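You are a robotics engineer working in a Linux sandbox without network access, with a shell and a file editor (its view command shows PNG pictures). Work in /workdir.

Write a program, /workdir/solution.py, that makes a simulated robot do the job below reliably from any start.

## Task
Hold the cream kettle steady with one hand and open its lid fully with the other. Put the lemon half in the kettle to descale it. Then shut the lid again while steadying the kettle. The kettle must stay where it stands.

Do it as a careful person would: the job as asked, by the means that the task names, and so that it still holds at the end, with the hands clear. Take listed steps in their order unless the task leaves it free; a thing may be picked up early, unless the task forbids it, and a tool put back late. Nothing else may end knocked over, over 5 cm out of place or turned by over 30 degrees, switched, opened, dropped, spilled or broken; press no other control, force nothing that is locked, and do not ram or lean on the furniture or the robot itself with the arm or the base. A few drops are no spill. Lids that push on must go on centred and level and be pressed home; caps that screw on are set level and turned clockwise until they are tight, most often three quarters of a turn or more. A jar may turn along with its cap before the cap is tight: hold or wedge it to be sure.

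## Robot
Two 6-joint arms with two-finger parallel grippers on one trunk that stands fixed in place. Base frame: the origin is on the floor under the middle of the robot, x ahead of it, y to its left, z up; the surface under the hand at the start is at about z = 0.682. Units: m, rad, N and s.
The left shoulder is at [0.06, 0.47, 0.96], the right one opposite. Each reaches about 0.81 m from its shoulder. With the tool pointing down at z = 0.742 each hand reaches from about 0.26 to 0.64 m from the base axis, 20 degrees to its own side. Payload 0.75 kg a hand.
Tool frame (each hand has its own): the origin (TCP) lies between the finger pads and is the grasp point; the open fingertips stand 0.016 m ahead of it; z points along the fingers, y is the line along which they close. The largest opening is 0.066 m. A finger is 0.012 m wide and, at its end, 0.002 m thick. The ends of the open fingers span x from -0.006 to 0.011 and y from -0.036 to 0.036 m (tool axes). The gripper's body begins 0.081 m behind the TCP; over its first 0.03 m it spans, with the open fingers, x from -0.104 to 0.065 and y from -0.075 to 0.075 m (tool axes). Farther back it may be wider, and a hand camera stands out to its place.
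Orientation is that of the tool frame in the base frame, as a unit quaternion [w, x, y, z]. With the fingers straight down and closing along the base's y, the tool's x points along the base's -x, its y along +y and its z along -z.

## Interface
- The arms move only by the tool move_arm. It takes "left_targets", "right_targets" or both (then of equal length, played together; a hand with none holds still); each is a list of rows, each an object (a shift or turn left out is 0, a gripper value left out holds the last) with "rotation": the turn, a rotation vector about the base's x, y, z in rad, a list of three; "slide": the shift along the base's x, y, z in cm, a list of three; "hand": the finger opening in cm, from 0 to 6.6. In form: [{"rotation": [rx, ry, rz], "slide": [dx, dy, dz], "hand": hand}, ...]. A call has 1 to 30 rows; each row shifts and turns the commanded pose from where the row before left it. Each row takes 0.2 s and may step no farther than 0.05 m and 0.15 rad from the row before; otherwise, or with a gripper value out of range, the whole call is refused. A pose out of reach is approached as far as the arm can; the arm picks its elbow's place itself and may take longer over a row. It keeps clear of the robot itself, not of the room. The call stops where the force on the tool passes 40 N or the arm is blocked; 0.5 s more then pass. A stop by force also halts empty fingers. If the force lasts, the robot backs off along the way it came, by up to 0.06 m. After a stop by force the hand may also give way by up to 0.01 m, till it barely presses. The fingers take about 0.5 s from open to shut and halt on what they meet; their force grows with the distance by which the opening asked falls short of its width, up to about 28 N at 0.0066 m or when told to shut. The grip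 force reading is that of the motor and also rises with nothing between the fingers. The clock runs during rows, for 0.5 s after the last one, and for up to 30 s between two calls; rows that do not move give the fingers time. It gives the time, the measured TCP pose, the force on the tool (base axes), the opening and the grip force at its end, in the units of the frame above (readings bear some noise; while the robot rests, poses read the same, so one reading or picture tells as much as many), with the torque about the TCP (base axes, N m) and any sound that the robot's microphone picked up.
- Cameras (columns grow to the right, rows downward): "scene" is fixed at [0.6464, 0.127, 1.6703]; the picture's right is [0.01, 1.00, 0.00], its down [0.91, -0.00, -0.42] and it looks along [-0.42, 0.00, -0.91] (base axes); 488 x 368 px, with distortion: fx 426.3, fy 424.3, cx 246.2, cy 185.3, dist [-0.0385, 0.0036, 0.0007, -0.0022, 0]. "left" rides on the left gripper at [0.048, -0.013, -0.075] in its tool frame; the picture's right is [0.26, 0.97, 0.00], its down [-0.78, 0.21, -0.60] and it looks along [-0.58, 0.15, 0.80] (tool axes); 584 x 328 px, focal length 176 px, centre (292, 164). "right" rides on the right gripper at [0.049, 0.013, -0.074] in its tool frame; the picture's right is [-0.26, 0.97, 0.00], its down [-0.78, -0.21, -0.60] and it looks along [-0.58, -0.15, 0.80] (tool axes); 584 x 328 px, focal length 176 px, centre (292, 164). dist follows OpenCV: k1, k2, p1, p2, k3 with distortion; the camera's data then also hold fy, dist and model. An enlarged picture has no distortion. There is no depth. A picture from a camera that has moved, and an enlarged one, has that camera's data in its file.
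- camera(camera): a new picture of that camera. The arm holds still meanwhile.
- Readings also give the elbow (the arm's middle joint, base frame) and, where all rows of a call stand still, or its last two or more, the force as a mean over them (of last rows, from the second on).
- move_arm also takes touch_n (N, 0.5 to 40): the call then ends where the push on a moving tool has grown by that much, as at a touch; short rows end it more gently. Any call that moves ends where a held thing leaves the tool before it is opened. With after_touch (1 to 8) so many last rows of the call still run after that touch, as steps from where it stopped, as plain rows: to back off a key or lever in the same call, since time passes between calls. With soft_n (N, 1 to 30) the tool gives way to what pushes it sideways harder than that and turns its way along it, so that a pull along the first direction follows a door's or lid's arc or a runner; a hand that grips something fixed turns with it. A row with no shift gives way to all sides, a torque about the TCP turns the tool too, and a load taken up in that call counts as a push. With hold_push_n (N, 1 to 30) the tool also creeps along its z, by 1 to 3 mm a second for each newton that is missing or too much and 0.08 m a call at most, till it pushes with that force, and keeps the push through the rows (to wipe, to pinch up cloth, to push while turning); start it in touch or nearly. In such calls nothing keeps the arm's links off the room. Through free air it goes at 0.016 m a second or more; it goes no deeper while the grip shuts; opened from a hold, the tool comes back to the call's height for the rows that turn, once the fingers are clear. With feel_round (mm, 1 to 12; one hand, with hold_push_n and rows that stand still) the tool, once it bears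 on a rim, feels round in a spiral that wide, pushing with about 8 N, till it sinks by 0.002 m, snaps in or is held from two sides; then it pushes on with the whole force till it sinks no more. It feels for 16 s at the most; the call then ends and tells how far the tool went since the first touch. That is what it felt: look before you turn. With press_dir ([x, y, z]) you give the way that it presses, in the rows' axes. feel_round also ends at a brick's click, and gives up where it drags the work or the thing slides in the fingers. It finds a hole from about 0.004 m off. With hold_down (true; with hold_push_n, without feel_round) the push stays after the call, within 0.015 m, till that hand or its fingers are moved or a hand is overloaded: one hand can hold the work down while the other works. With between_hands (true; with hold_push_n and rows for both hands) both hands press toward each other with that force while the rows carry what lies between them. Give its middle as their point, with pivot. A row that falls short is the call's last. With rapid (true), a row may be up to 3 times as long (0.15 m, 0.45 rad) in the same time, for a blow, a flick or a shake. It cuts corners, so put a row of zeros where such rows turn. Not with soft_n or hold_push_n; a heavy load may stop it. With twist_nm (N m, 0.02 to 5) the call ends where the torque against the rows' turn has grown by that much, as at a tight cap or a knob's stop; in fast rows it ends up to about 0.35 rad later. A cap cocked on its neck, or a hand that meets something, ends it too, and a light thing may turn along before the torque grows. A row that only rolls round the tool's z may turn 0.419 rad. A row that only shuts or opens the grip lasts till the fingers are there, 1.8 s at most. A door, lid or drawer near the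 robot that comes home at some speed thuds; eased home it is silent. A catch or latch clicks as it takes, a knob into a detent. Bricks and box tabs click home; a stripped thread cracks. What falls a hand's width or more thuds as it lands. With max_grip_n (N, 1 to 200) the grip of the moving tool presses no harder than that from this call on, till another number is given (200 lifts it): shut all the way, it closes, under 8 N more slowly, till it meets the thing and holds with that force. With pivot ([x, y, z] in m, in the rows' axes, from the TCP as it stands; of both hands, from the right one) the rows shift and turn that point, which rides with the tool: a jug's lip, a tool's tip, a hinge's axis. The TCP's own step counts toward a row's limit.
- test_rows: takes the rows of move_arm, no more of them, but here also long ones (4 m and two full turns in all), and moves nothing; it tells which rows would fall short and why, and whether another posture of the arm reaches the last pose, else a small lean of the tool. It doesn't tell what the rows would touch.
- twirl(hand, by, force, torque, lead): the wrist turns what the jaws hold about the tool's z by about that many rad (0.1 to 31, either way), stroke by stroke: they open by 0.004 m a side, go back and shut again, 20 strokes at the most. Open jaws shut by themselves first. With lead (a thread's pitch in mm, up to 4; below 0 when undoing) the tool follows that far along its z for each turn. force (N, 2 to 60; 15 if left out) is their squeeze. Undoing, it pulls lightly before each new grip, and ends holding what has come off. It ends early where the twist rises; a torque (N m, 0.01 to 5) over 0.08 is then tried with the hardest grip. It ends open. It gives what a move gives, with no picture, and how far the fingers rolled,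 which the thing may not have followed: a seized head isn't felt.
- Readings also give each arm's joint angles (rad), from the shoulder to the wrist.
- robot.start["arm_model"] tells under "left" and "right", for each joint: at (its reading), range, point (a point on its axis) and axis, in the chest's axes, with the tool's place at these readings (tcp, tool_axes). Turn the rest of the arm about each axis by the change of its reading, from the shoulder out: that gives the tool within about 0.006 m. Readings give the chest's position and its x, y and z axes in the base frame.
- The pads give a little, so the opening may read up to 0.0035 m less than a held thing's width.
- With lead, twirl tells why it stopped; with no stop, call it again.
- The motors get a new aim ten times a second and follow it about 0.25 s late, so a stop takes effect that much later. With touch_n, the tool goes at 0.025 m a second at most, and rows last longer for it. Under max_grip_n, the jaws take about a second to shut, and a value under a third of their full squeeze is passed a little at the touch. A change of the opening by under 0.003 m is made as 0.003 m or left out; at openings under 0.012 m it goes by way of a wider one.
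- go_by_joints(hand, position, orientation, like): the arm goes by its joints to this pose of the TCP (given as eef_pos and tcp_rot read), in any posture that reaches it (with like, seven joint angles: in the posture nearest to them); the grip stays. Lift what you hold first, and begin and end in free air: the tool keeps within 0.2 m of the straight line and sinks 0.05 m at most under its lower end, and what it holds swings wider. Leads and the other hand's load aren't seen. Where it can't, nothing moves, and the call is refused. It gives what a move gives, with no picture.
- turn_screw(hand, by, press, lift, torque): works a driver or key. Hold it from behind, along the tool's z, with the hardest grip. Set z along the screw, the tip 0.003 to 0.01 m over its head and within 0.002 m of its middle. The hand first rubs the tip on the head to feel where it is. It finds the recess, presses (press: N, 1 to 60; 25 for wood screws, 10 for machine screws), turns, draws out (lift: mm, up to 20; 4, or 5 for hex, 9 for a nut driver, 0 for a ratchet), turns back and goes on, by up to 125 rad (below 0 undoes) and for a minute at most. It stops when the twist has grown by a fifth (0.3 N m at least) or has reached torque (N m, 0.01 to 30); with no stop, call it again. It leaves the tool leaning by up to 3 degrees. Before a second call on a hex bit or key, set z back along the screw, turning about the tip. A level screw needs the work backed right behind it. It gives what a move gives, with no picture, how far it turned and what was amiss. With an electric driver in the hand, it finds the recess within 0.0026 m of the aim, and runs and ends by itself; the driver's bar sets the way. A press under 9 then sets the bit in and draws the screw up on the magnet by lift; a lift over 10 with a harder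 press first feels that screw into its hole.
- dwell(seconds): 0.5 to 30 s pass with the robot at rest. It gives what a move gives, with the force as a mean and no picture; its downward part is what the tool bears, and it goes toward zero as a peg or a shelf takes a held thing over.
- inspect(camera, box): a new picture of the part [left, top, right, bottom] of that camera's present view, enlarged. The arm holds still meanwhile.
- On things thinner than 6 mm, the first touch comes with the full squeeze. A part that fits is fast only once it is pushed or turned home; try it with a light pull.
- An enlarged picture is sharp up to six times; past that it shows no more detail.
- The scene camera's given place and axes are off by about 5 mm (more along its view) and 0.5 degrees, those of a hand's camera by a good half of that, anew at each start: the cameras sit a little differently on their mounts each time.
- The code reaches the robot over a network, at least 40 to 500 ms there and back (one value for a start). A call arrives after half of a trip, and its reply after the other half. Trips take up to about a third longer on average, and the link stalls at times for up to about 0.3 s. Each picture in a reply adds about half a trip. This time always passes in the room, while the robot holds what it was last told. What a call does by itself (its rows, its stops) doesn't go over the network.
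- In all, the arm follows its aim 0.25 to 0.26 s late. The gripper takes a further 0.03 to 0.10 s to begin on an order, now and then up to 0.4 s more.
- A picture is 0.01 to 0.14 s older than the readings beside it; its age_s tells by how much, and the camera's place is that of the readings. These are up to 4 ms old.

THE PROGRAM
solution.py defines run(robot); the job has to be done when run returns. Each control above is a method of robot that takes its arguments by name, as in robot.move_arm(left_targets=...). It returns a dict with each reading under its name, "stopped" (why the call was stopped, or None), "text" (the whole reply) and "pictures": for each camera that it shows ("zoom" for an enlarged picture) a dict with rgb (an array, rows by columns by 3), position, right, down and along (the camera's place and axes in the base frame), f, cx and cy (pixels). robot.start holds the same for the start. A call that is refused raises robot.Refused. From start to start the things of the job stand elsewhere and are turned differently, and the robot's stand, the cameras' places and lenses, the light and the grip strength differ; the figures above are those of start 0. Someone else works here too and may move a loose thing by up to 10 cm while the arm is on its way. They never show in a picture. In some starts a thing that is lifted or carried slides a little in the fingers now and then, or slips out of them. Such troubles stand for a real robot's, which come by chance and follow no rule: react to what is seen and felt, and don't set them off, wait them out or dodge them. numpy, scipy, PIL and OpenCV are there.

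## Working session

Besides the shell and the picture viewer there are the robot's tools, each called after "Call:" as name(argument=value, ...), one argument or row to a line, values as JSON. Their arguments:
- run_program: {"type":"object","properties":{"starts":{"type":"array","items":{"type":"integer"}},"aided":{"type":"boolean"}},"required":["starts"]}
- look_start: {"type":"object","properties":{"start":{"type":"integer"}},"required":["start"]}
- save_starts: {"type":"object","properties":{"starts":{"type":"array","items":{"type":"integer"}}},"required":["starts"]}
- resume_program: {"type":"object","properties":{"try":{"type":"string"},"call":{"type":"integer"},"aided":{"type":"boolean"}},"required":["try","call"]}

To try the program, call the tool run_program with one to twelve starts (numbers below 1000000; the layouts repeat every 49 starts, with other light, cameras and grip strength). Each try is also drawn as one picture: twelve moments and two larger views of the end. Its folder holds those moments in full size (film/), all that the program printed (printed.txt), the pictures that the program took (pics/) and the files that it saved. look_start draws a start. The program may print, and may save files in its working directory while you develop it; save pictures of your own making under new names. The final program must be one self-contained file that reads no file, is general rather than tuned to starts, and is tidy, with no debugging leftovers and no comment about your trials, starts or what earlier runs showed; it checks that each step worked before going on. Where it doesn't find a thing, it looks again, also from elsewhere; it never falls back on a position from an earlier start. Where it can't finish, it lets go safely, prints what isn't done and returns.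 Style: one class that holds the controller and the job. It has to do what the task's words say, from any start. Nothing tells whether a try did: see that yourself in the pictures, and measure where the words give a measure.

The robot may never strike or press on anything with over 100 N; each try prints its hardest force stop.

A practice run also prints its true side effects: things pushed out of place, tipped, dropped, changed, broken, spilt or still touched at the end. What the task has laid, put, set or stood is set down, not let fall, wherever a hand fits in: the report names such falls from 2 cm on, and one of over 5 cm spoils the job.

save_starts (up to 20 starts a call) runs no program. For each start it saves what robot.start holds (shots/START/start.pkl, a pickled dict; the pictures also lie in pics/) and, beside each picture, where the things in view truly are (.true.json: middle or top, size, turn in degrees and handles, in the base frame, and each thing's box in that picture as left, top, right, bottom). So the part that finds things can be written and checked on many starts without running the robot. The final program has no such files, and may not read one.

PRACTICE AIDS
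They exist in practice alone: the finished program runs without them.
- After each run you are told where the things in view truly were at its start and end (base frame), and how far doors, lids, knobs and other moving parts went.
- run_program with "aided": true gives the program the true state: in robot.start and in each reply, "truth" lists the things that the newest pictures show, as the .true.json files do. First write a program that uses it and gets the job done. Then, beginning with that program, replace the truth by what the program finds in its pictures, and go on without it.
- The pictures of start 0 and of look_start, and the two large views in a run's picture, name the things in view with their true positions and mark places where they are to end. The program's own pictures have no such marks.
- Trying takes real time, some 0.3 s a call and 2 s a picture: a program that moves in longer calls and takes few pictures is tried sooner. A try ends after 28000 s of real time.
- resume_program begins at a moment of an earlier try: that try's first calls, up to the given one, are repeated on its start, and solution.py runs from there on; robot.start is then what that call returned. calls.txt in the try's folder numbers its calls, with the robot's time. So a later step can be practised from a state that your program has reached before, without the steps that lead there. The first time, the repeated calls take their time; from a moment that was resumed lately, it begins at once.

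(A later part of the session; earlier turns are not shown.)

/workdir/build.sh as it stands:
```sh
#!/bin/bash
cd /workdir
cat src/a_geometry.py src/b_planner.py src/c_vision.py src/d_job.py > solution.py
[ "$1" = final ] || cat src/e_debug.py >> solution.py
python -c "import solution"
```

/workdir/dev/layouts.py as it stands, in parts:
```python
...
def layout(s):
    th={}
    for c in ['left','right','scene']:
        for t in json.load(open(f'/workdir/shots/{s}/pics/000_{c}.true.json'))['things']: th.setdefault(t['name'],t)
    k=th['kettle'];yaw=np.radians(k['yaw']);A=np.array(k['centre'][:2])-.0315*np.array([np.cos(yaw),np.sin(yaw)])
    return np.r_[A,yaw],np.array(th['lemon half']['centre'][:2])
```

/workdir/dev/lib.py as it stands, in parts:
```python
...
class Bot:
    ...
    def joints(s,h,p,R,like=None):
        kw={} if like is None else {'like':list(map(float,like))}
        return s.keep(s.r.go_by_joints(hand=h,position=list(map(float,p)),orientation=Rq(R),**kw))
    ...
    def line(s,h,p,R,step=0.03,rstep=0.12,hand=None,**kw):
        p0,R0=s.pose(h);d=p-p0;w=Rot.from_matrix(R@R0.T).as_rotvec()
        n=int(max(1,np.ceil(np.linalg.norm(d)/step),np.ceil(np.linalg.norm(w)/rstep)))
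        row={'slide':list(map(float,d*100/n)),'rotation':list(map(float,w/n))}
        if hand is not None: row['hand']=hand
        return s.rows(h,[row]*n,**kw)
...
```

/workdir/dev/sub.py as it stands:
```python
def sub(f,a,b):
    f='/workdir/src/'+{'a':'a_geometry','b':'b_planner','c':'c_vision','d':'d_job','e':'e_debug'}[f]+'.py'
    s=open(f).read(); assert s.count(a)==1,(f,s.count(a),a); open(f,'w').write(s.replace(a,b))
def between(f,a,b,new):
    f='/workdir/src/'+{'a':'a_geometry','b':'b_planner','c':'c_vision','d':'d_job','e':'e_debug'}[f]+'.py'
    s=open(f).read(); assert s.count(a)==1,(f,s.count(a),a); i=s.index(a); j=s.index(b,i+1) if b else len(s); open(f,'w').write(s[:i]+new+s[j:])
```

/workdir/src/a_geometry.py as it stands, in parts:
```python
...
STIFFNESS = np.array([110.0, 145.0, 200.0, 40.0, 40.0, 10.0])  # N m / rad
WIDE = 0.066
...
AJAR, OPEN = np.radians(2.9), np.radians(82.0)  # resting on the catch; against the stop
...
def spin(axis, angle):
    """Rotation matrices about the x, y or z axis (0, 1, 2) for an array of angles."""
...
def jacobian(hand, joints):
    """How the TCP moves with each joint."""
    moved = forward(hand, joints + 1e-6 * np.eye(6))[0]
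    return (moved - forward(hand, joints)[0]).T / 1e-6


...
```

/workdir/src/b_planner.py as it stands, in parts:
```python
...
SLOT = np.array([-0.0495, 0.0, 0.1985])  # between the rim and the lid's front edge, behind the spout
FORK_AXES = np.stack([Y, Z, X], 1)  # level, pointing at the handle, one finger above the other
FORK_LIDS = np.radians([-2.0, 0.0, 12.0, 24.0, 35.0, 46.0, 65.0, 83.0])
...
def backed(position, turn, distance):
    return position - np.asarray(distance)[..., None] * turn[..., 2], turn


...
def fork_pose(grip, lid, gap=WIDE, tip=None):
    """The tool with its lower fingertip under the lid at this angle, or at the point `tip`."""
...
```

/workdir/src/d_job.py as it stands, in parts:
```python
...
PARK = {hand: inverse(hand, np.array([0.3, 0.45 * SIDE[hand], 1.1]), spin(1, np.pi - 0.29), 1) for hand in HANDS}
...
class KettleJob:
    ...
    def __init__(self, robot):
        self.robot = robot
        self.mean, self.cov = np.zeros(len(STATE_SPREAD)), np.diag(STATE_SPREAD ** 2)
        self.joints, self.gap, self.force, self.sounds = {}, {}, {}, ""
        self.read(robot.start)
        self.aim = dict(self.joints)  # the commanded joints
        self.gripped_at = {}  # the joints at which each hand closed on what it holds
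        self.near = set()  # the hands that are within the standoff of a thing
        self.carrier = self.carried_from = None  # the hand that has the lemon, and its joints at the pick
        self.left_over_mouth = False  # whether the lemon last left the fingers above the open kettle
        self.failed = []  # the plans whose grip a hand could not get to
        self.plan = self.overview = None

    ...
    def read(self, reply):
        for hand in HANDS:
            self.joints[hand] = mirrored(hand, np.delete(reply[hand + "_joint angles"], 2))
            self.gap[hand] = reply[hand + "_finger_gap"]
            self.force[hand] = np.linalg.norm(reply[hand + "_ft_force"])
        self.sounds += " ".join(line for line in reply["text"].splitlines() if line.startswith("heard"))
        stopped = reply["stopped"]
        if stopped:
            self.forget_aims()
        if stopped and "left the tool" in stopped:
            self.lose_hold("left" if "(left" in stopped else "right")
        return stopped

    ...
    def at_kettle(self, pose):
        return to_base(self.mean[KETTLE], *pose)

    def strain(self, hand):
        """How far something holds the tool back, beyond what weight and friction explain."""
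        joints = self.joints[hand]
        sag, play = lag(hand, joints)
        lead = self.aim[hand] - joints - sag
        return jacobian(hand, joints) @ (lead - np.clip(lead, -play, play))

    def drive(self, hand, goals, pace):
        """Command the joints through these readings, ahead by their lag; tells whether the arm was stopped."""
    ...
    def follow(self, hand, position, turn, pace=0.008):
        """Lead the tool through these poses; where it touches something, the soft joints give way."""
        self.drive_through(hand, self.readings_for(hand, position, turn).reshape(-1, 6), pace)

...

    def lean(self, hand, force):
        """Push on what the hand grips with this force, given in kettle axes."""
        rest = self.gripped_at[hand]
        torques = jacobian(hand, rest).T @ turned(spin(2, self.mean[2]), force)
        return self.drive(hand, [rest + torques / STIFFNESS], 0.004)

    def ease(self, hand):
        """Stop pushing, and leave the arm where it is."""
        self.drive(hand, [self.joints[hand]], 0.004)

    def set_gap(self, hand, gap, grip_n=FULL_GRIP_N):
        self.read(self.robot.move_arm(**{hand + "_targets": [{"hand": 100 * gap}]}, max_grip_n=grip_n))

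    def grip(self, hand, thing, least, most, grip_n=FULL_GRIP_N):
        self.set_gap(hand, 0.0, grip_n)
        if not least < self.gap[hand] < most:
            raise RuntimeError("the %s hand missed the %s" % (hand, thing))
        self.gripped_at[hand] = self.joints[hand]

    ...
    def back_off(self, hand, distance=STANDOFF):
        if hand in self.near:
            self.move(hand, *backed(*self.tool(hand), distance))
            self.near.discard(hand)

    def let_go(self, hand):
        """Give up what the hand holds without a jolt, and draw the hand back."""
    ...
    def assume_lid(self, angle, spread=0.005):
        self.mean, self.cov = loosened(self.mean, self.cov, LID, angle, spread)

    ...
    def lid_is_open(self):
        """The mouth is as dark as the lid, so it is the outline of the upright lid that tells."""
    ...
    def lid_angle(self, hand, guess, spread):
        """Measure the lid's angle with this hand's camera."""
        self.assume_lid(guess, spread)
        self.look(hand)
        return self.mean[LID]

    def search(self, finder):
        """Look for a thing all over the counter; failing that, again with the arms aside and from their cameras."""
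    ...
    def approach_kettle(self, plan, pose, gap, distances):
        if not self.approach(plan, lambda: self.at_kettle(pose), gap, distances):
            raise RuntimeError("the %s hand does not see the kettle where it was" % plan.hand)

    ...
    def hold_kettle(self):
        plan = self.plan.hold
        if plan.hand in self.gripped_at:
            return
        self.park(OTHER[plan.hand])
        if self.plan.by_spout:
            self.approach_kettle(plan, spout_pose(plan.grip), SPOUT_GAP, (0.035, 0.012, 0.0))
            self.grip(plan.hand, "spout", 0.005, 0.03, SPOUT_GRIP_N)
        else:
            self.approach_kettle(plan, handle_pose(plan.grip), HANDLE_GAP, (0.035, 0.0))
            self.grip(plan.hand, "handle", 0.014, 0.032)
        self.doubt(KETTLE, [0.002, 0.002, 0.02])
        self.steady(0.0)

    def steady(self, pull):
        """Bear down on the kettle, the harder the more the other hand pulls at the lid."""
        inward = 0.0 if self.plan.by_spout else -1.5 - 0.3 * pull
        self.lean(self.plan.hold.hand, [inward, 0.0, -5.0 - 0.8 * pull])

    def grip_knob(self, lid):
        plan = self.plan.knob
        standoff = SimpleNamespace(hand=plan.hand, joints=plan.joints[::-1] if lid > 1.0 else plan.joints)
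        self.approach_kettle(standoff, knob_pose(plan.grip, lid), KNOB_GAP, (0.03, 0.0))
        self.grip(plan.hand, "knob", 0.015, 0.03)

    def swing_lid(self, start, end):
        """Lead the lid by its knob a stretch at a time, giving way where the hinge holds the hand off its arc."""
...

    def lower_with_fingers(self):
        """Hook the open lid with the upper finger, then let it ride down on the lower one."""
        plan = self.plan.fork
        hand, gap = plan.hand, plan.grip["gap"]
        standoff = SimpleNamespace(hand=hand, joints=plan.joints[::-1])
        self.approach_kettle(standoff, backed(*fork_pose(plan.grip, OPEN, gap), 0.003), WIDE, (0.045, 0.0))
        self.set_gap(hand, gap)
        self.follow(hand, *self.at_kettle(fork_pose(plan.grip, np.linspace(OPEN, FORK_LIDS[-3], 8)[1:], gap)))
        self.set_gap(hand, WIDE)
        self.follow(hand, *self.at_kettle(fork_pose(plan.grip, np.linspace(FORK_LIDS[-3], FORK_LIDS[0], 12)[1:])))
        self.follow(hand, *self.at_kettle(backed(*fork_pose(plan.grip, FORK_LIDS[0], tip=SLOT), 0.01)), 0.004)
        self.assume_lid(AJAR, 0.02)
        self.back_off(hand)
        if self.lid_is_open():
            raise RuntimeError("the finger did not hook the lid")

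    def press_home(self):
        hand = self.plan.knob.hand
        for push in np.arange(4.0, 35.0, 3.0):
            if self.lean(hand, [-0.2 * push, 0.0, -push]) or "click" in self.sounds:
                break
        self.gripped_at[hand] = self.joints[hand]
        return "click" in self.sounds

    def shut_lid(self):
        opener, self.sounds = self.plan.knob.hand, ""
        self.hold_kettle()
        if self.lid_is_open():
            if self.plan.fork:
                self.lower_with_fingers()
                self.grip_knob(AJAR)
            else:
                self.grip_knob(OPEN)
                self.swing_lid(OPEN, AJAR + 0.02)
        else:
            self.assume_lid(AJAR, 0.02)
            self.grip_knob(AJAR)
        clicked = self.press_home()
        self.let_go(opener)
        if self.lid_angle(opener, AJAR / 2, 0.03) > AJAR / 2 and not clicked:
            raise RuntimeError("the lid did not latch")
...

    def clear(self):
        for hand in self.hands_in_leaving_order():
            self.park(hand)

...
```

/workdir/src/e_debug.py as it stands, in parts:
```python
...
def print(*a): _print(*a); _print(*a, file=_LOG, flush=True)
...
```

```bash
cd /workdir && cat > dev/frees.py <<'EOF'
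import glob,re,sys,numpy as np
sys.path.insert(0,'/workdir/dev');from layouts import layout
for f in sorted(glob.glob('runs/0[2-9]*_start*/log.txt')):
    if len(sys.argv)>1 and not any(a in f for a in sys.argv[1:]): continue
    L=open(f).read().splitlines(); k0=layout(int(re.search(r'start(\d+)',f)[1])%49)[0]
    for i,l in enumerate(L):
        if '> free_catch' in l:
            hp=[m for m in L[:i] if ' plan ' in m][-1]; hp=hp.split()[2][0]+re.sub(r"[{}':a-z ]",'',hp[hp.index('{'):]).replace('.0,',',')
            o=[]
            for m in L[i:]:
                if 'lean' in m: o.append(m)
                if 'after free_catch' in m: break
            t=re.search(r'K \[(\S+), (\S+)\] (\S+) tilt (\d+) lid (\S+)',m); y=np.radians(float(t[3]))
            d=(np.array([float(t[1])-.0315*np.cos(y),float(t[2])-.0315*np.sin(y)])-k0[:2])*1e3
            d=d@np.array([[np.cos(y),-np.sin(y)],[np.sin(y),np.cos(y)]])
            c=lambda m: re.sub(r'\s+',' ',m[m.index('lean')+5:m.index('F')])
            print(f.split('/')[1][:11],hp,'|',c(o[-2]),'|',c(o[-1])[-24:],'lid',t[5],'K',np.round(d),'yaw %.0f'%((float(t[3])-np.degrees(k0[2])+180)%360-180),'t',t[4]); break
EOF
python dev/frees.py 023 024 028 029; awk '/> hold_kettle/{f=1} /after free_catch/{print; exit} f' runs/029_start21/log.txt | cut -c1-150 | grep -v see
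```

```text
023_start0 r16,52.5,24,1,0,-0.003 | l [0.9 0. 9. ] moved [ 3.4 4.3 11.4]  | ] moved [-0.2 0.8 -1.9]  lid 7.7 K [-1.  4.] yaw -2 t 1
023_start1 l8,90,24,-1,0,-0.003 | r [0.9 0. 9. ] moved [ 6.1 1.6 11.9]  |  ] moved [-1. -1.3 0.4]  lid 12.7 K [1. 1.] yaw -2 t 0
023_start12 r16,75,12,1,0,-0.003 | l [0.9 0. 9. ] moved [ 1.1 4.8 10.2]  | ] moved [-1.6 2.1 -3.6]  lid 9.6 K [-2.  3.] yaw -1 t 0
023_start15 r16,22.5,12,1,0,-0.003 | l [0.9 0. 9. ] moved [ 5.6 3.3 13.8]  |  ] moved [-0. -1. -0.9]  lid 12.0 K [-0.  3.] yaw -1 t 1
023_start19 r16,0,12,1,0,-0.003 | l [0.9 0. 9. ] moved [11.4 -0. 25.8]  | ] moved [-0.3 0.1 -0.2]  lid 20.5 K [-0.  1.] yaw 0 t 0
023_start29 r16,337.5,12,1,0,-0.003 | l [0.9 0. 9. ] moved [ 6.9 1.4 20. ]  |  moved [-0.5 -0.3 -0.2]  lid 15.6 K [0. 0.] yaw 0 t 0
023_start36 r6,75,12,1,0,-0.003 | l [0.9 0. 9. ] moved [ 1. -0.1 9.3]  |  moved [-1.8 -0.4 -0.2]  lid 6.9 K [-1.  0.] yaw 0 t 0
023_start40 r16,352.5,12,1,0,-0.003 | l [0.6 0. 6. ] moved [ 2.5 -0. 6.1]  | ] moved [ 0.6 0.3 -0.6]  lid 5.7 K [-0.  1.] yaw 0 t 0
023_start44 r10,255,12,-1,0,0.006 | l [0.9 0. 9. ] moved [ 6.7 0.3 17.8]  |  ] moved [-0.7 0.6 1.1]  lid 13.7 K [-0. -1.] yaw 1 t 0
023_start48 r10,97.5,12,1,0,0.006 | l [0.9 0. 9. ] moved [-0.8 -0.2 7.2]  |  ] moved [-3.4 -1. 0.9]  lid 6.5 K [-3. -1.] yaw 0 t 0
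023_start5 l16,0,36,1,0,-0.003 | r [0.9 0. 9. ] moved [ 9.1 -0.4 20.1]  | ] moved [-0.9 -0.9 0.7]  lid 18.1 K [0. 0.] yaw 0 t 0
023_start7 r22,90,24,1,0,-0.003 | l [ 1.2 0. 12. ] moved [-1.7 5. 13.9]  |  ] moved [-7. 2.9 -2.9]  lid 11.4 K [-7.  6.] yaw -1 t 0
024_start11 r10,255,12,-1,0,0.006 | l [0.9 0. 9. ] moved [ 7. 0.5 19.2]  |  ] moved [-2.2 2.2 0. ]  lid 15.1 K [ 1. -0.] yaw 2 t 0
024_start16 l16,15,36,1,0,-0.003 | r [0.6 0. 6. ] moved [ 3.7 -1.4 10.7]  | ] moved [ 0.2 0.4 -0.7]  lid 11.1 K [-0.  0.] yaw 1 t 0
024_start20 l8,82.5,36,-1,0,-0.003 | r [0.9 0. 9. ] moved [ 3.5 3. 13. ]  | ] moved [-3.4 -3. -0.6]  lid 10.2 K [-0.  3.] yaw -3 t 0
024_start25 l10,105,24,-1,0,0.006 | r [0.6 0. 6. ] moved [ 5.2 0.7 16.9]  | ] moved [-0.5 -0.4 1.1]  lid 13.0 K [1. 1.] yaw -2 t 0
024_start27 r16,277.5,12,1,0,0.006 | l [ 1.2 0. 12. ] moved [ 6.3 1.2 15.8]  | ] moved [ 0.1 -1. -2.4]  lid 13.1 K [1. 1.] yaw -1 t 0
024_start3 l8,90,24,-1,0,-0.003 | r [0.6 0. 6. ] moved [3.2 1. 9.9]  |  moved [-1.3 -0.9 -0.3]  lid 8.6 K [-0.  1.] yaw -1 t 0
024_start32 l6,75,12,1,0,-0.003 | r [0.6 0. 6. ] moved [ 7.7 0.6 17.1]  |  moved [-0.4 -0.3 -0.5]  lid 15.7 K [0. 0.] yaw 0 t 0
024_start35 l10,105,24,-1,0,0.006 | r [0.9 0. 9. ] moved [ 8.2 1.6 18.5]  | ] moved [-1.2 -0.3 1.5]  lid 16.7 K [2. 1.] yaw -2 t 0
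024_start38 l16,352.5,36,1,0,-0.003 | r [0.9 0. 9. ] moved [ 8.5 0.8 21.8]  |  ] moved [-0.8 0.6 0.1]  lid 17.1 K [-0. -0.] yaw -1 t 0
024_start4 r16,277.5,12,1,0,-0.003 | l [0.9 0. 9. ] moved [ 4.4 0.2 10.9]  |  moved [ 0.6 -0.5 -2.9]  lid 10.0 K [1. 1.] yaw -1 t 0
024_start43 l16,0,36,1,0,-0.003 | r [0.9 0. 9. ] moved [ 8.5 -1. 18.8]  | ] moved [-1.1 1.1 -0.6]  lid 19.8 K [-1. -0.] yaw 1 t 0
024_start46 l16,52.5,36,1,0,-0.003 | r [0.9 0. 9. ] moved [11.4 0.5 24.3]  |  ] moved [-0. -0.4 0.9]  lid 20.6 K [1. 0.] yaw 0 t 0
028_start10 l16,352.5,36,1,0,-0.003 | r [0.6 0. 6. ] moved [ 7.8 0.5 17.4]  | ] moved [-0.3 0.5 -0.2]  lid 15.6 K [0. 0.] yaw 1 t 0
028_start11 l8,82.5,36,-1,0,-0.003 | r [0.6 0. 6. ] moved [ 7.3 0.6 14. ]  |  ] moved [-1. -0.5 0.5]  lid 14.4 K [-0. -1.] yaw 0 t 0
028_start13 l8,82.5,36,-1,0,-0.003 | r [0.9 0. 9. ] moved [10.1 1.2 22.9]  | ] moved [-4.2 -2.2 0.3]  lid 21.0 K [-2.  2.] yaw -2 t 0
028_start2 r252.0 | l [0.9 0. 9. ] moved [10.8 -1.2 24.3]  | ] moved [ 0.4 -0.1 0.6]  lid 20.8 K [-0.  1.] yaw -1 t 0
028_start25 r252.0 | l [0.6 0. 6. ] moved [ 5. -1.3 12.9]  | .] moved [-0.4 0.6 0.1]  lid 11.5 K [0. 0.] yaw 0 t 0
028_start35 r252.0 | l [0.9 0. 9. ] moved [10.1 -0.2 21.1]  | .] moved [ 0.2 0. -1. ]  lid 19.2 K [0. 0.] yaw 0 t 0
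028_start4 r16,277.5,12,1,0,-0.003 | l [0.9 0. 9. ] moved [3.7 0.6 9.7]  | ] moved [ 2.4 -0. -3.7]  lid 9.6 K [1. 1.] yaw -1 t 0
028_start44 r8,262.5,0,1,0,0.006 | l [0.9 0. 9. ] moved [ 6.4 -0.3 17.9]  |  ] moved [-1. 0.3 -1.5]  lid 13.0 K [ 0. -2.] yaw 1 t 0
028_start46 l16,52.5,36,1,0,-0.003 | r [0.9 0. 9. ] moved [ 7.6 0.1 17.6]  | ] moved [ 0. -0.3 -0.2]  lid 15.6 K [1. 0.] yaw 0 t 0
028_start6 r16,337.5,12,1,0,-0.003 | l [0.6 0. 6. ] moved [ 5.3 1. 11.5]  |  moved [-0.5 -0.1 -0.7]  lid 11.3 K [-1.  2.] yaw -1 t 0
028_start8 l8,45,48,1,0,-0.003 | r [0.9 0. 9. ] moved [ 9.6 0.6 25.2]  | ] moved [-2.2 0.3 -1.4]  lid 21.1 K [-1.  2.] yaw 0 t 0
028_start9 r16,292.5,12,1,0,-0.003 | l [0.9 0. 9. ] moved [10.3 1.4 23.5]  |  moved [-0.2 -1.1 -3.5]  lid 20.4 K [-1.  2.] yaw -1 t 0
029_start13 l8,82.5,36,-1,0,-0.003 | r [0.6 0. 6. ] moved [1.3 1.5 7.3]  | . ] moved [-3. -2. 0.8]  lid 14.0 K [-1.  2.] yaw -3 t 0
029_start14 r19,262.5,12,1,0,-0.003 | l [0.9 0. 9. ] moved [ 5.8 -1.5 16.4]  |  ] moved [-1.3 1. -0.3]  lid 12.7 K [-1. -2.] yaw 1 t 0
029_start17 r6,285,12,1,0,-0.003 | l [0.6 0. 6. ] moved [ 6.2 -0.5 13.9]  |  ] moved [ 0.3 0. -0.4]  lid 12.5 K [0. 0.] yaw 0 t 0
029_start18 r16,52.5,12,1,0,-0.003 | l [0.9 0. 9. ] moved [1.6 3.5 8.6]  | ] moved [-1.1 2.1 -2.9]  lid 7.9 K [-3.  4.] yaw -1 t 0
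029_start21 r16,67.5,24,1,0,-0.003 | l [ 1.2 0. 12. ] moved [ 2.4 8.5 19.6]  | ] moved [-4.7 6.7 -7.1]  lid 15.4 K [-6.  9.] yaw -1 t 0
029_start22 r16,60,24,1,0,-0.003 | l [0.9 0. 9. ] moved [ 3. 4.6 12.8]  |  ] moved [-2. 3.2 -2.2]  lid 11.1 K [-3.  4.] yaw -1 t 0
029_start23 l10,0,48,1,0,-0.003 | r [0.9 0. 9. ] moved [ 7.1 0.3 18.7]  | ] moved [-1.4 2.3 -4. ]  lid 16.2 K [-0.  1.] yaw 0 t 0
029_start24 r22,90,24,1,0,-0.003 | l [0.6 0. 6. ] moved [-0.5 2. 7.3]  | ] moved [-2.4 1.5 -1.2]  lid 5.6 K [-2.  2.] yaw 0 t 0
029_start26 r16,337.5,12,1,0,-0.003 | l [0.9 0. 9. ] moved [ 6.5 1.6 18.3]  | ] moved [-0.6 -0.7 0.3]  lid 13.8 K [-1.  2.] yaw -1 t 0
029_start28 r16,292.5,24,1,0,-0.003 | l [0.6 0. 6. ] moved [ 7.2 -0.2 17. ]  |  moved [ 0.4 -0.3 -0.8]  lid 14.2 K [0. 0.] yaw 0 t 0
029_start46 l16,52.5,36,1,0,-0.003 | r [0.9 0. 9. ] moved [10.1 0.7 22.8]  |  ] moved [ 0. 0.2 -0.9]  lid 19.8 K [1. 0.] yaw 0 t 0
029_start9 r16,292.5,12,1,0,-0.003 | l [0.9 0. 9. ] moved [11. 0.6 23.6]  |  moved [-0.5 -0.9 -3.3]  lid 20.3 K [0. 1.] yaw 0 t 0
    9   > hold_kettle
    9    plan right 1.2 {'at': 16.0, 'azimuth': 67.5, 'elevation': 24.0, 'flip': 1.0, 'roll': 0.0, 'shy': -0.003}
   16    gap r 0.044 -> 0.0439 0.1
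   25    move r err [-0.6  0.8  0.8] calls 1 F16 strain 0.7
   27    move r err [0.  0.6 1.1] calls 1 F19 strain 1.1
   28    gap r 0.0 -> 0.023 33.4
   30    lean r [-1.5  0.  -5. ] moved [ 0.1  0.5 -1.4] F16 gap 0.0227
   30   TRUE after hold_kettle K [0.473, 0.147] -164.0 tilt 0 lid -0.0 L [0.515, -0.043, 0.695] tilt 0
   30   > grip_knob
   30    knob {'azimuth': 0.0, 'elevation': 0.96, 'follow': 0.0, 'flip': -1.0, 'sweep': 1.43}
   31    gap l 0.048 -> 0.0479 0.1
   37    move l err [-0.6 -1.2 -0.3] calls 1 F7 strain 2.0
   38    move l err [-0.7 -0.2 -0.5] calls 1 F7 strain 0.9
   40    gap l 0.0 -> 0.0227 32.9
   40   TRUE after grip_knob K [0.473, 0.147] -163.0 tilt 0 lid -0.0 L [0.515, -0.043, 0.695] tilt 0
   40   > free_catch
   42    lean l [0.3 0.  3. ] moved [-0.3 -0.4  0.3] F14 gap 0.0227
   43    lean l [0.6 0.  6. ] moved [0.3 1.4 1. ] F17 gap 0.0227
   44    lean r [-2.4  0.  -7.4] moved [ 0.2  1.6 -5.3] F16 gap 0.0216
   45    lean l [0.9 0.  9. ] moved [0.2 2.2 2.2] F22 gap 0.0227
   46    lean r [-3.3  0.  -9.8] moved [-3.1  4.2 -5.8] F19 gap 0.0212
   48    lean l [ 1.2  0.  12. ] moved [ 2.4  8.5 19.6] F15 gap 0.0227
   49    lean r [-1.5  0.  -5. ] moved [-4.7  6.7 -7.1] F15 gap 0.0209
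   49   TRUE after free_catch K [0.481, 0.141] -164.0 tilt 0 lid 15.4 L [0.515, -0.043, 0.695] tilt 0
```

```bash
cd /workdir && rm -rf src_029 && cp -r src src_029
cd dev && cat > /tmp/e.py <<'EOF'
from sub import *
sub('b','''FORK_AXES = np.stack''','''ABOVE_SLOT, LET_DOWN = np.array([-0.0555, 0.0, 0.2035]), np.radians(7.0)  # where a fingertip leaves the lid
FORK_AXES = np.stack''')
sub('d','''self.joints, self.gap, self.force, self.sounds = {}, {}, {}, ""
''','''self.joints, self.gap, self.force = {}, {}, {}
        self.clicks = 0  # heard since the lid's catch was last freed
''')
sub('d','''        self.sounds += " ".join(line for line in reply["text"].splitlines() if line.startswith("heard"))
''','''        self.clicks += sum(line.startswith("heard") and "click" in line for line in reply["text"].splitlines())
''')
between('d','    def lean(self','    def ease(self','''    def lean(self, hand, force):
        """Push on what the hand grips with this force, given in kettle axes.

        Should the thing yield, the arm would spring sideways too, so half of that is taken up beforehand.
        """
        rest = self.gripped_at[hand]
        moves = spin(2, -self.mean[2]) @ jacobian(hand, rest)
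        sideways = moves[1] / STIFFNESS @ moves.T
        force = force - 0.5 * Y * (sideways @ force) / sideways[1]
        return self.drive(hand, [rest + force @ moves / STIFFNESS], 0.004)

''')
sub('d','''                self.steady(0.0)
                return
''','''                self.clicks = 0
                self.steady(0.0)
                return
''')
between('d','    def lower_with_fingers(self','    def clear(self','''    def lower_with_fingers(self):
        """Hook the open lid with the upper finger, then let it ride down on the lower one, which keeps off the rim."""
        plan = self.plan.fork
        hand, gap = plan.hand, plan.grip["gap"]
        standoff = SimpleNamespace(hand=hand, joints=plan.joints[::-1])
        self.approach_kettle(standoff, backed(*fork_pose(plan.grip, OPEN, gap), 0.003), WIDE, (0.045, 0.0))
        self.set_gap(hand, gap)
        self.follow(hand, *self.at_kettle(fork_pose(plan.grip, np.linspace(OPEN, FORK_LIDS[-3], 8)[1:], gap)))
        self.set_gap(hand, WIDE)
        self.follow(hand, *self.at_kettle(fork_pose(plan.grip, np.linspace(FORK_LIDS[-3], LET_DOWN, 10)[1:])))
        self.follow(hand, *self.at_kettle(fork_pose(plan.grip, FORK_LIDS[0], tip=ABOVE_SLOT)), 0.004)
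        self.assume_lid(AJAR, 0.02)
        self.back_off(hand)
        if self.lid_is_open():
            raise RuntimeError("the finger did not hook the lid")

    def lower_by_knob(self):
        """Where the pads bind on the knob as it turns in them, the hand lets go so as to take it anew."""
        hand = self.plan.knob.hand
        self.grip_knob(OPEN)
        self.swing_lid(OPEN, AJAR + 0.02)
        if np.linalg.norm(self.strain(hand)) > 0.006:
            self.let_go(hand)

    def press_home(self):
        """Press the knob, harder by steps, till the catch clicks; a catch that has clicked before is spared."""
        hand, clicks = self.plan.knob.hand, self.clicks
        for push in np.arange(4.0, 14.0 if clicks else 35.0, 3.0):
            if self.lean(hand, [-0.2 * push, 0.0, -push]) or self.clicks > clicks:
                break
        self.gripped_at[hand] = self.joints[hand]

    def shut_lid(self):
        opener = self.plan.knob.hand
        self.hold_kettle()
        if self.lid_is_open():
            self.lower_with_fingers() if self.plan.fork else self.lower_by_knob()
        if opener not in self.gripped_at:
            self.assume_lid(AJAR, 0.02)
            self.grip_knob(AJAR)
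        self.press_home()
        self.let_go(opener)
        if self.lid_angle(opener, AJAR / 2, 0.03) > AJAR / 2 and not self.clicks:
            raise RuntimeError("the lid did not latch")
        self.assume_lid(0.0)

''')
EOF
PYTHONPATH=. python /tmp/e.py && cd .. && ./build.sh && python -c "
import importlib.util,sys,os
os.chdir('/tmp')
sp=importlib.util.spec_from_file_location('s','/workdir/solution.py');m=importlib.util.module_from_spec(sp);sp.loader.exec_module(m)
import numpy as np
q=m.PARK['left']; moves=m.spin(2,-.5)@m.jacobian('left',q); s=moves[1]/m.STIFFNESS@moves.T; f=[1.,0,10]; f2=f-0.5*m.Y*(s@f)/s[1]; print(f2, moves@(f@moves/m.STIFFNESS), moves@(f2@moves/m.STIFFNESS))"
```

```text
[ 1.     0.456 10.   ] [ 0.004 -0.001  0.011] [ 0.004 -0.001  0.011]
```

Call:
run_program(
  starts=[9,13,17,21,22,7,30,31,33,34,37,39],
  aided=true,
)

```text
start 9: the program ran to its end; ended at 280 s after 209 calls; force stops 0; side effects: none; picture: runs/031_start9/film.png
truly, at the start (base frame, m): kettle middle [0.555, 0.128, 0.78], turned -77.0 degrees; kettle lid middle [0.549, 0.156, 0.881], turned to -0.0 degrees (shut 0.0, open 82.0); lemon half middle [0.445, -0.123, 0.695], turned -40.0 degrees; lid middle [0.52, 0.315, 0.777], turned -81.0 degrees; apricot jam jar middle [0.52, 0.315, 0.731], turned -81.0 degrees; kettle switch middle [0.467, 0.083, 0.704], turned to -0.0 degrees (shut 0.0, open 14.0); lid middle [0.63, 0.36, 0.777], turned -76.0 degrees
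truly, at the end (base frame, m): kettle middle [0.555, 0.128, 0.78], turned -77.0 degrees; kettle lid middle [0.549, 0.155, 0.881], turned to -0.0 degrees (shut 0.0, open 82.0); lid middle [0.52, 0.315, 0.777], turned -81.0 degrees
truly, parts that move: kettle lid turns from 0 (shut) to 82 (open) degrees: -0 at the start, -0 to 82 on the way, -0 at the end; kettle switch turns from 0 (shut) to 14 (open) degrees: -0 at the start, -0 to -0 on the way, 0 at the end; igniter button slides from 0 (shut) to 4 (open) mm: -0 at the start, -0 to -0 on the way, -0 at the end; left ring knob turns from 0 (shut) to 160 (open) degrees: 0 at the start, 0 to 0 on the way, 0 at the end; match box lid turns from 0 (shut) to 88 (open) degrees: -0 at the start, -0 to -0 on the way, -0 at the end; toaster browning dial turns from 0 (shut) to 180 (open) degrees: 90 at the start, 90 to 90 on the way, 90 at the end; toaster lever slides from 0 (shut) to 60 (open) mm: -0 at the start, -0 to -0 on the way, -0 at the end
Done.
real 864 s, robot 280 s

start 13: the program ran to its end; ended at 287 s after 186 calls; force stops 0; side effects: none; picture: runs/031_start13/film.png
truly, at the start (base frame, m): kettle middle [0.464, 0.057, 0.78], turned 7.0 degrees; kettle lid middle [0.436, 0.054, 0.881], turned to -0.0 degrees (shut 0.0, open 82.0); lemon half middle [0.533, -0.138, 0.695], turned 110.0 degrees; lid middle [0.52, 0.265, 0.777], turned -81.0 degrees; apricot jam jar middle [0.52, 0.265, 0.731], turned -81.0 degrees; kettle switch middle [0.5, -0.036, 0.704], turned to -0.0 degrees (shut 0.0, open 14.0); lid middle [0.63, 0.31, 0.777], turned -75.0 degrees
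truly, at the end (base frame, m): kettle middle [0.464, 0.058, 0.78], turned 5.0 degrees; kettle lid middle [0.436, 0.056, 0.881], turned to -0.0 degrees (shut 0.0, open 82.0); lemon half middle [0.43, 0.051, 0.709], turned -172.0 degrees; lid middle [0.52, 0.265, 0.777], turned -81.0 degrees; slice of bread middle [0.449, 0.46, 0.694]; bread tray middle [0.45, 0.53, 0.704], turned -90.0 degrees; toaster browning dial middle [0.573, 0.49, 0.751], turned to 90.0 degrees (shut 0.0, open 180.0)
truly, parts that move: kettle lid turns from 0 (shut) to 82 (open) degrees: -0 at the start, -0 to 82 on the way, -0 at the end; kettle switch turns from 0 (shut) to 14 (open) degrees: -0 at the start, -0 to -0 on the way, 0 at the end; toaster browning dial turns from 0 (shut) to 180 (open) degrees: 90 at the start, 90 to 90 on the way, 90 at the end; toaster lever slides from 0 (shut) to 60 (open) mm: -0 at the start, -0 to -0 on the way, -0 at the end; igniter button slides from 0 (shut) to 4 (open) mm: -0 at the start, -0 to -0 on the way, -0 at the end
Done.
real 965 s, robot 287 s

start 17: the program ran to its end; ended at 306 s after 198 calls; force stops 0; side effects: none; picture: runs/031_start17/film.png
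truly, at the start (base frame, m): kettle middle [0.462, 0.099, 0.78], turned -29.0 degrees; kettle lid middle [0.438, 0.113, 0.881], turned to -0.0 degrees (shut 0.0, open 82.0); lemon half middle [0.454, -0.133, 0.695], turned -140.0 degrees; kettle switch middle [0.437, 0.003, 0.704], turned to -0.0 degrees (shut 0.0, open 14.0); lid middle [0.57, 0.315, 0.777], turned -81.0 degrees
truly, at the end (base frame, m): kettle middle [0.462, 0.098, 0.78], turned -29.0 degrees; kettle lid middle [0.438, 0.112, 0.881], turned to -0.0 degrees (shut 0.0, open 82.0); lid middle [0.57, 0.315, 0.777], turned -81.0 degrees
truly, parts that move: kettle lid turns from 0 (shut) to 82 (open) degrees: -0 at the start, -0 to 82 on the way, -0 at the end; kettle switch turns from 0 (shut) to 14 (open) degrees: -0 at the start, -0 to -0 on the way, 0 at the end; toaster browning dial turns from 0 (shut) to 180 (open) degrees: 90 at the start, 90 to 90 on the way, 90 at the end; match box lid turns from 0 (shut) to 88 (open) degrees: -0 at the start, -0 to -0 on the way, -0 at the end; igniter button slides from 0 (shut) to 4 (open) mm: -0 at the start, -0 to -0 on the way, -0 at the end
Done.
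real 846 s, robot 306 s

start 21: the program ran to its end; ended at 289 s after 211 calls; force stops 0; side effects: none; picture: runs/031_start21/film.png
truly, at the start (base frame, m): kettle middle [0.473, 0.147, 0.78], turned -163.0 degrees; kettle lid middle [0.5, 0.154, 0.881], turned to -0.0 degrees (shut 0.0, open 82.0); lemon half middle [0.515, -0.043, 0.695], turned -9.0 degrees; lid middle [0.52, 0.315, 0.777], turned -81.0 degrees
truly, at the end (base frame, m): kettle middle [0.475, 0.145, 0.78], turned -163.0 degrees; kettle lid middle [0.502, 0.152, 0.881], turned to -0.0 degrees (shut 0.0, open 82.0); lid middle [0.52, 0.315, 0.777], turned -81.0 degrees; slice of bread middle [0.449, 0.51, 0.694]; bread tray middle [0.45, 0.58, 0.704], turned -90.0 degrees; toaster browning dial middle [0.573, 0.54, 0.751], turned to 90.0 degrees (shut 0.0, open 180.0)
truly, parts that move: kettle lid turns from 0 (shut) to 82 (open) degrees: -0 at the start, -0 to 82 on the way, -0 at the end; kettle switch turns from 0 (shut) to 14 (open) degrees: -0 at the start, -0 to -0 on the way, 0 at the end; toaster browning dial turns from 0 (shut) to 180 (open) degrees: 90 at the start, 90 to 90 on the way, 90 at the end; toaster lever slides from 0 (shut) to 60 (open) mm: -0 at the start, -0 to -0 on the way, -0 at the end
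Setback with the lemon: the right hand lost its hold
Done.
real 776 s, robot 289 s

start 22: the program ran to its end; ended at 330 s after 210 calls; force stops 0; side effects: none; picture: runs/031_start22/film.png
truly, at the start (base frame, m): kettle middle [0.407, 0.149, 0.78], turned -154.0 degrees; kettle lid middle [0.432, 0.161, 0.881], turned to -0.0 degrees (shut 0.0, open 82.0); lemon half middle [0.518, -0.035, 0.695], turned -164.0 degrees; lid middle [0.52, 0.365, 0.777], turned -81.0 degrees; apricot jam jar middle [0.52, 0.365, 0.731], turned -81.0 degrees; lid middle [0.63, 0.41, 0.777], turned -76.0 degrees; kettle switch middle [0.343, 0.226, 0.704], turned to -0.0 degrees (shut 0.0, open 14.0); strawberry jam jar middle [0.63, 0.41, 0.731], turned -76.0 degrees; slice of bread middle [0.449, 0.56, 0.694]; toaster lever middle [0.67, 0.601, 0.808], slid to -0.0 (shut 0.0, open 0.06)
truly, at the end (base frame, m): kettle middle [0.407, 0.151, 0.78], turned -152.0 degrees; kettle lid middle [0.432, 0.164, 0.881], turned to -0.0 degrees (shut 0.0, open 82.0); lid middle [0.52, 0.365, 0.777], turned -81.0 degrees; apricot jam jar middle [0.52, 0.365, 0.731], turned -81.0 degrees; slice of bread middle [0.449, 0.56, 0.694]
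truly, parts that move: kettle lid turns from 0 (shut) to 82 (open) degrees: -0 at the start, -0 to 82 on the way, -0 at the end; kettle switch turns from 0 (shut) to 14 (open) degrees: -0 at the start, -0 to -0 on the way, 0 at the end; toaster lever slides from 0 (shut) to 60 (open) mm: -0 at the start, -0 to -0 on the way, -0 at the end; toaster browning dial turns from 0 (shut) to 180 (open) degrees: 90 at the start, 90 to 90 on the way, 90 at the end
Setback with the lemon: the right hand lost its hold
Done.
real 919 s, robot 329 s

start 7: the program ran to its end; ended at 581 s after 432 calls; force stops 0; side effects: none; picture: runs/031_start7/film.png
truly, at the start (base frame, m): kettle middle [0.372, 0.121, 0.78], turned 173.0 degrees; kettle lid middle [0.4, 0.117, 0.881], turned to -0.0 degrees (shut 0.0, open 82.0); lemon half middle [0.343, -0.124, 0.695], turned -176.0 degrees; kettle switch middle [0.36, 0.22, 0.704], turned to -0.0 degrees (shut 0.0, open 14.0); lid middle [0.52, 0.365, 0.777], turned -81.0 degrees; apricot jam jar middle [0.52, 0.365, 0.731], turned -81.0 degrees
truly, at the end (base frame, m): kettle middle [0.379, 0.115, 0.78], turned 173.0 degrees; kettle lid middle [0.407, 0.111, 0.881], turned to -0.0 degrees (shut 0.0, open 82.0); lid middle [0.52, 0.365, 0.777], turned -81.0 degrees; apricot jam jar middle [0.52, 0.365, 0.731], turned -81.0 degrees; slice of bread middle [0.449, 0.56, 0.694]
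truly, parts that move: kettle lid turns from 0 (shut) to 82 (open) degrees: -0 at the start, -0 to 82 on the way, -0 at the end; kettle switch turns from 0 (shut) to 14 (open) degrees: -0 at the start, -0 to -0 on the way, 0 at the end; toaster browning dial turns from 0 (shut) to 180 (open) degrees: 90 at the start, 90 to 90 on the way, 90 at the end; igniter button slides from 0 (shut) to 4 (open) mm: -0 at the start, -0 to -0 on the way, -0 at the end; match box lid turns from 0 (shut) to 88 (open) degrees: -0 at the start, -0 to -0 on the way, -0 at the end
Setback while trying to open the lid: the lid did not stay open
Setback while trying to open the lid: the lid did not stay open
Setback with the lemon: the right hand lost its hold
Setback with the lemon: the right hand lost its hold
Setback with the lemon: the right hand lost its hold
Setback with the lemon: the right hand lost its hold
Setback with the lemon: the right hand lost its hold
Done.
real 1561 s, robot 580 s

start 30: the program ran to its end; ended at 220 s after 177 calls; force stops 0; side effects: none; picture: runs/031_start30/film.png
truly, at the start (base frame, m): kettle middle [0.35, 0.117, 0.78], turned 97.0 degrees; kettle lid middle [0.353, 0.089, 0.881], turned to -0.0 degrees (shut 0.0, open 82.0); lemon half middle [0.341, -0.104, 0.695], turned -149.0 degrees; lid middle [0.52, 0.315, 0.777], turned -81.0 degrees; kettle switch middle [0.443, 0.153, 0.704], turned to -0.0 degrees (shut 0.0, open 14.0); apricot jam jar middle [0.52, 0.315, 0.731], turned -81.0 degrees
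truly, at the end (base frame, m): kettle middle [0.351, 0.117, 0.78], turned 97.0 degrees; kettle lid middle [0.354, 0.089, 0.881], turned to -0.0 degrees (shut 0.0, open 82.0)
truly, parts that move: kettle lid turns from 0 (shut) to 82 (open) degrees: -0 at the start, -0 to 82 on the way, -0 at the end; kettle switch turns from 0 (shut) to 14 (open) degrees: -0 at the start, -0 to -0 on the way, 0 at the end; toaster browning dial turns from 0 (shut) to 180 (open) degrees: 90 at the start, 90 to 90 on the way, 90 at the end; toaster lever slides from 0 (shut) to 60 (open) mm: -0 at the start, -0 to -0 on the way, -0 at the end
Done.
real 725 s, robot 220 s

start 31: the program ran to its end; ended at 379 s after 272 calls; force stops 0; side effects: none; picture: runs/031_start31/film.png
truly, at the start (base frame, m): kettle middle [0.447, 0.096, 0.78], turned -67.0 degrees; kettle lid middle [0.437, 0.122, 0.881], turned to -0.0 degrees (shut 0.0, open 82.0); lemon half middle [0.389, -0.102, 0.695], turned -115.0 degrees; kettle switch middle [0.367, 0.036, 0.704], turned to -0.0 degrees (shut 0.0, open 14.0); lid middle [0.52, 0.315, 0.777], turned -81.0 degrees; apricot jam jar middle [0.52, 0.315, 0.731], turned -81.0 degrees
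truly, at the end (base frame, m): kettle middle [0.447, 0.096, 0.78], turned -68.0 degrees; kettle lid middle [0.437, 0.122, 0.881], turned to -0.0 degrees (shut 0.0, open 82.0); lid middle [0.52, 0.315, 0.777], turned -81.0 degrees; slice of bread middle [0.449, 0.51, 0.694]
truly, parts that move: kettle lid turns from 0 (shut) to 82 (open) degrees: -0 at the start, -0 to 82 on the way, -0 at the end; kettle switch turns from 0 (shut) to 14 (open) degrees: -0 at the start, -0 to -0 on the way, 0 at the end; toaster browning dial turns from 0 (shut) to 180 (open) degrees: 90 at the start, 90 to 90 on the way, 90 at the end; toaster lever slides from 0 (shut) to 60 (open) mm: -0 at the start, -0 to -0 on the way, -0 at the end
Setback with the lemon: the right hand lost its hold
Setback while trying to shut the lid: the right hand does not see the kettle where it was
Setback while trying to shut the lid: the right hand does not see the kettle where it was
Setback while trying to shut the lid: the right hand does not see the kettle where it was
Done.
real 1034 s, robot 379 s

start 33: the program ran to its end; ended at 285 s after 217 calls; force stops 0; side effects: none; picture: runs/031_start33/film.png
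truly, at the start (base frame, m): kettle middle [0.485, -0.004, 0.78], turned -2.0 degrees; kettle lid middle [0.457, -0.003, 0.881], turned to -0.0 degrees (shut 0.0, open 82.0); lemon half middle [0.304, -0.171, 0.695], turned 172.0 degrees; kettle switch middle [0.506, -0.102, 0.704], turned to -0.0 degrees (shut 0.0, open 14.0); lid middle [0.52, 0.265, 0.777], turned -81.0 degrees
truly, at the end (base frame, m): kettle middle [0.485, -0.005, 0.78], turned 0.0 degrees; kettle lid middle [0.457, -0.005, 0.881], turned to -0.0 degrees (shut 0.0, open 82.0); lid middle [0.52, 0.265, 0.777], turned -81.0 degrees; slice of bread middle [0.449, 0.46, 0.694]; bread tray middle [0.45, 0.53, 0.704], turned -90.0 degrees; toaster browning dial middle [0.573, 0.49, 0.751], turned to 90.0 degrees (shut 0.0, open 180.0)
truly, parts that move: kettle lid turns from 0 (shut) to 82 (open) degrees: -0 at the start, -0 to 82 on the way, -0 at the end; kettle switch turns from 0 (shut) to 14 (open) degrees: -0 at the start, -0 to -0 on the way, 0 at the end; toaster browning dial turns from 0 (shut) to 180 (open) degrees: 90 at the start, 90 to 90 on the way, 90 at the end; match box lid turns from 0 (shut) to 88 (open) degrees: -0 at the start, -0 to -0 on the way, -0 at the end; toaster lever slides from 0 (shut) to 60 (open) mm: -0 at the start, -0 to -0 on the way, -0 at the end; left ring knob turns from 0 (shut) to 160 (open) degrees: 0 at the start, 0 to 0 on the way, 0 at the end
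Done.
real 849 s, robot 285 s

start 34: the program ran to its end; ended at 255 s after 181 calls; force stops 0; side effects: none; picture: runs/031_start34/film.png
truly, at the start (base frame, m): kettle middle [0.486, 0.186, 0.78], turned -90.0 degrees; kettle lid middle [0.487, 0.214, 0.881], turned to -0.0 degrees (shut 0.0, open 82.0); lemon half middle [0.329, -0.149, 0.695], turned -112.0 degrees; kettle switch middle [0.39, 0.161, 0.704], turned to -0.0 degrees (shut 0.0, open 14.0); lid middle [0.52, 0.365, 0.777], turned -81.0 degrees
truly, at the end (base frame, m): kettle middle [0.487, 0.186, 0.78], turned -90.0 degrees; kettle lid middle [0.487, 0.214, 0.881], turned to -0.0 degrees (shut 0.0, open 82.0); lid middle [0.52, 0.365, 0.777], turned -81.0 degrees; apricot jam jar middle [0.52, 0.365, 0.731], turned -81.0 degrees; slice of bread middle [0.449, 0.56, 0.694]
truly, parts that move: kettle lid turns from 0 (shut) to 82 (open) degrees: -0 at the start, -0 to 82 on the way, -0 at the end; kettle switch turns from 0 (shut) to 14 (open) degrees: -0 at the start, -0 to -0 on the way, 0 at the end; toaster browning dial turns from 0 (shut) to 180 (open) degrees: 90 at the start, 90 to 90 on the way, 90 at the end; toaster lever slides from 0 (shut) to 60 (open) mm: -0 at the start, -0 to -0 on the way, -0 at the end; match box lid turns from 0 (shut) to 88 (open) degrees: -0 at the start, -0 to -0 on the way, -0 at the end
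Done.
real 696 s, robot 255 s

start 37: the program ran to its end; ended at 332 s after 214 calls; force stops 0; side effects: none; picture: runs/031_start37/film.png
truly, at the start (base frame, m): kettle middle [0.507, 0.138, 0.78], turned -97.0 degrees; kettle lid middle [0.511, 0.165, 0.881], turned to -0.0 degrees (shut 0.0, open 82.0); lemon half middle [0.408, -0.131, 0.695], turned 153.0 degrees; lid middle [0.52, 0.315, 0.777], turned -81.0 degrees; kettle switch middle [0.408, 0.126, 0.704], turned to -0.0 degrees (shut 0.0, open 14.0); apricot jam jar middle [0.52, 0.315, 0.731], turned -81.0 degrees; lid middle [0.63, 0.36, 0.777], turned -76.0 degrees
truly, at the end (base frame, m): kettle middle [0.508, 0.139, 0.78], turned -98.0 degrees; kettle lid middle [0.513, 0.167, 0.881], turned to -0.0 degrees (shut 0.0, open 82.0); lid middle [0.52, 0.315, 0.777], turned -81.0 degrees; slice of bread middle [0.449, 0.51, 0.694]
truly, parts that move: kettle lid turns from 0 (shut) to 82 (open) degrees: -0 at the start, -0 to 82 on the way, -0 at the end; kettle switch turns from 0 (shut) to 14 (open) degrees: -0 at the start, -0 to -0 on the way, 0 at the end; toaster browning dial turns from 0 (shut) to 180 (open) degrees: 90 at the start, 90 to 90 on the way, 90 at the end; toaster lever slides from 0 (shut) to 60 (open) mm: -0 at the start, -0 to -0 on the way, -0 at the end; match box lid turns from 0 (shut) to 88 (open) degrees: -0 at the start, -0 to -0 on the way, -0 at the end
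Setback with the lemon: the right hand lost its hold
Done.
real 932 s, robot 332 s

start 39: the program ran to its end; ended at 344 s after 242 calls; force stops 0; side effects: none; picture: runs/031_start39/film.png
truly, at the start (base frame, m): kettle middle [0.424, 0.139, 0.78], turned 5.0 degrees; kettle lid middle [0.396, 0.137, 0.881], turned to -0.0 degrees (shut 0.0, open 82.0); lemon half middle [0.372, 0.005, 0.695], turned 21.0 degrees; kettle switch middle [0.456, 0.044, 0.704], turned to -0.0 degrees (shut 0.0, open 14.0); lid middle [0.52, 0.315, 0.777], turned -81.0 degrees
truly, at the end (base frame, m): kettle middle [0.423, 0.138, 0.78], turned 5.0 degrees; kettle lid middle [0.395, 0.136, 0.881], turned to -0.0 degrees (shut 0.0, open 82.0); lid middle [0.52, 0.315, 0.777], turned -81.0 degrees; slice of bread middle [0.449, 0.51, 0.694]
truly, parts that move: kettle lid turns from 0 (shut) to 82 (open) degrees: -0 at the start, -0 to 82 on the way, -0 at the end; kettle switch turns from 0 (shut) to 14 (open) degrees: -0 at the start, -0 to -0 on the way, 0 at the end; toaster browning dial turns from 0 (shut) to 180 (open) degrees: 90 at the start, 90 to 90 on the way, 90 at the end; toaster lever slides from 0 (shut) to 60 (open) mm: -0 at the start, -0 to -0 on the way, -0 at the end; match box lid turns from 0 (shut) to 88 (open) degrees: -0 at the start, -0 to -0 on the way, -0 at the end; left ring knob turns from 0 (shut) to 160 (open) degrees: 0 at the start, 0 to 0 on the way, 0 at the end
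Setback with the lemon: the right hand lost its hold
Setback with the lemon: the right hand lost its hold
Done.
real 1091 s, robot 344 s
```

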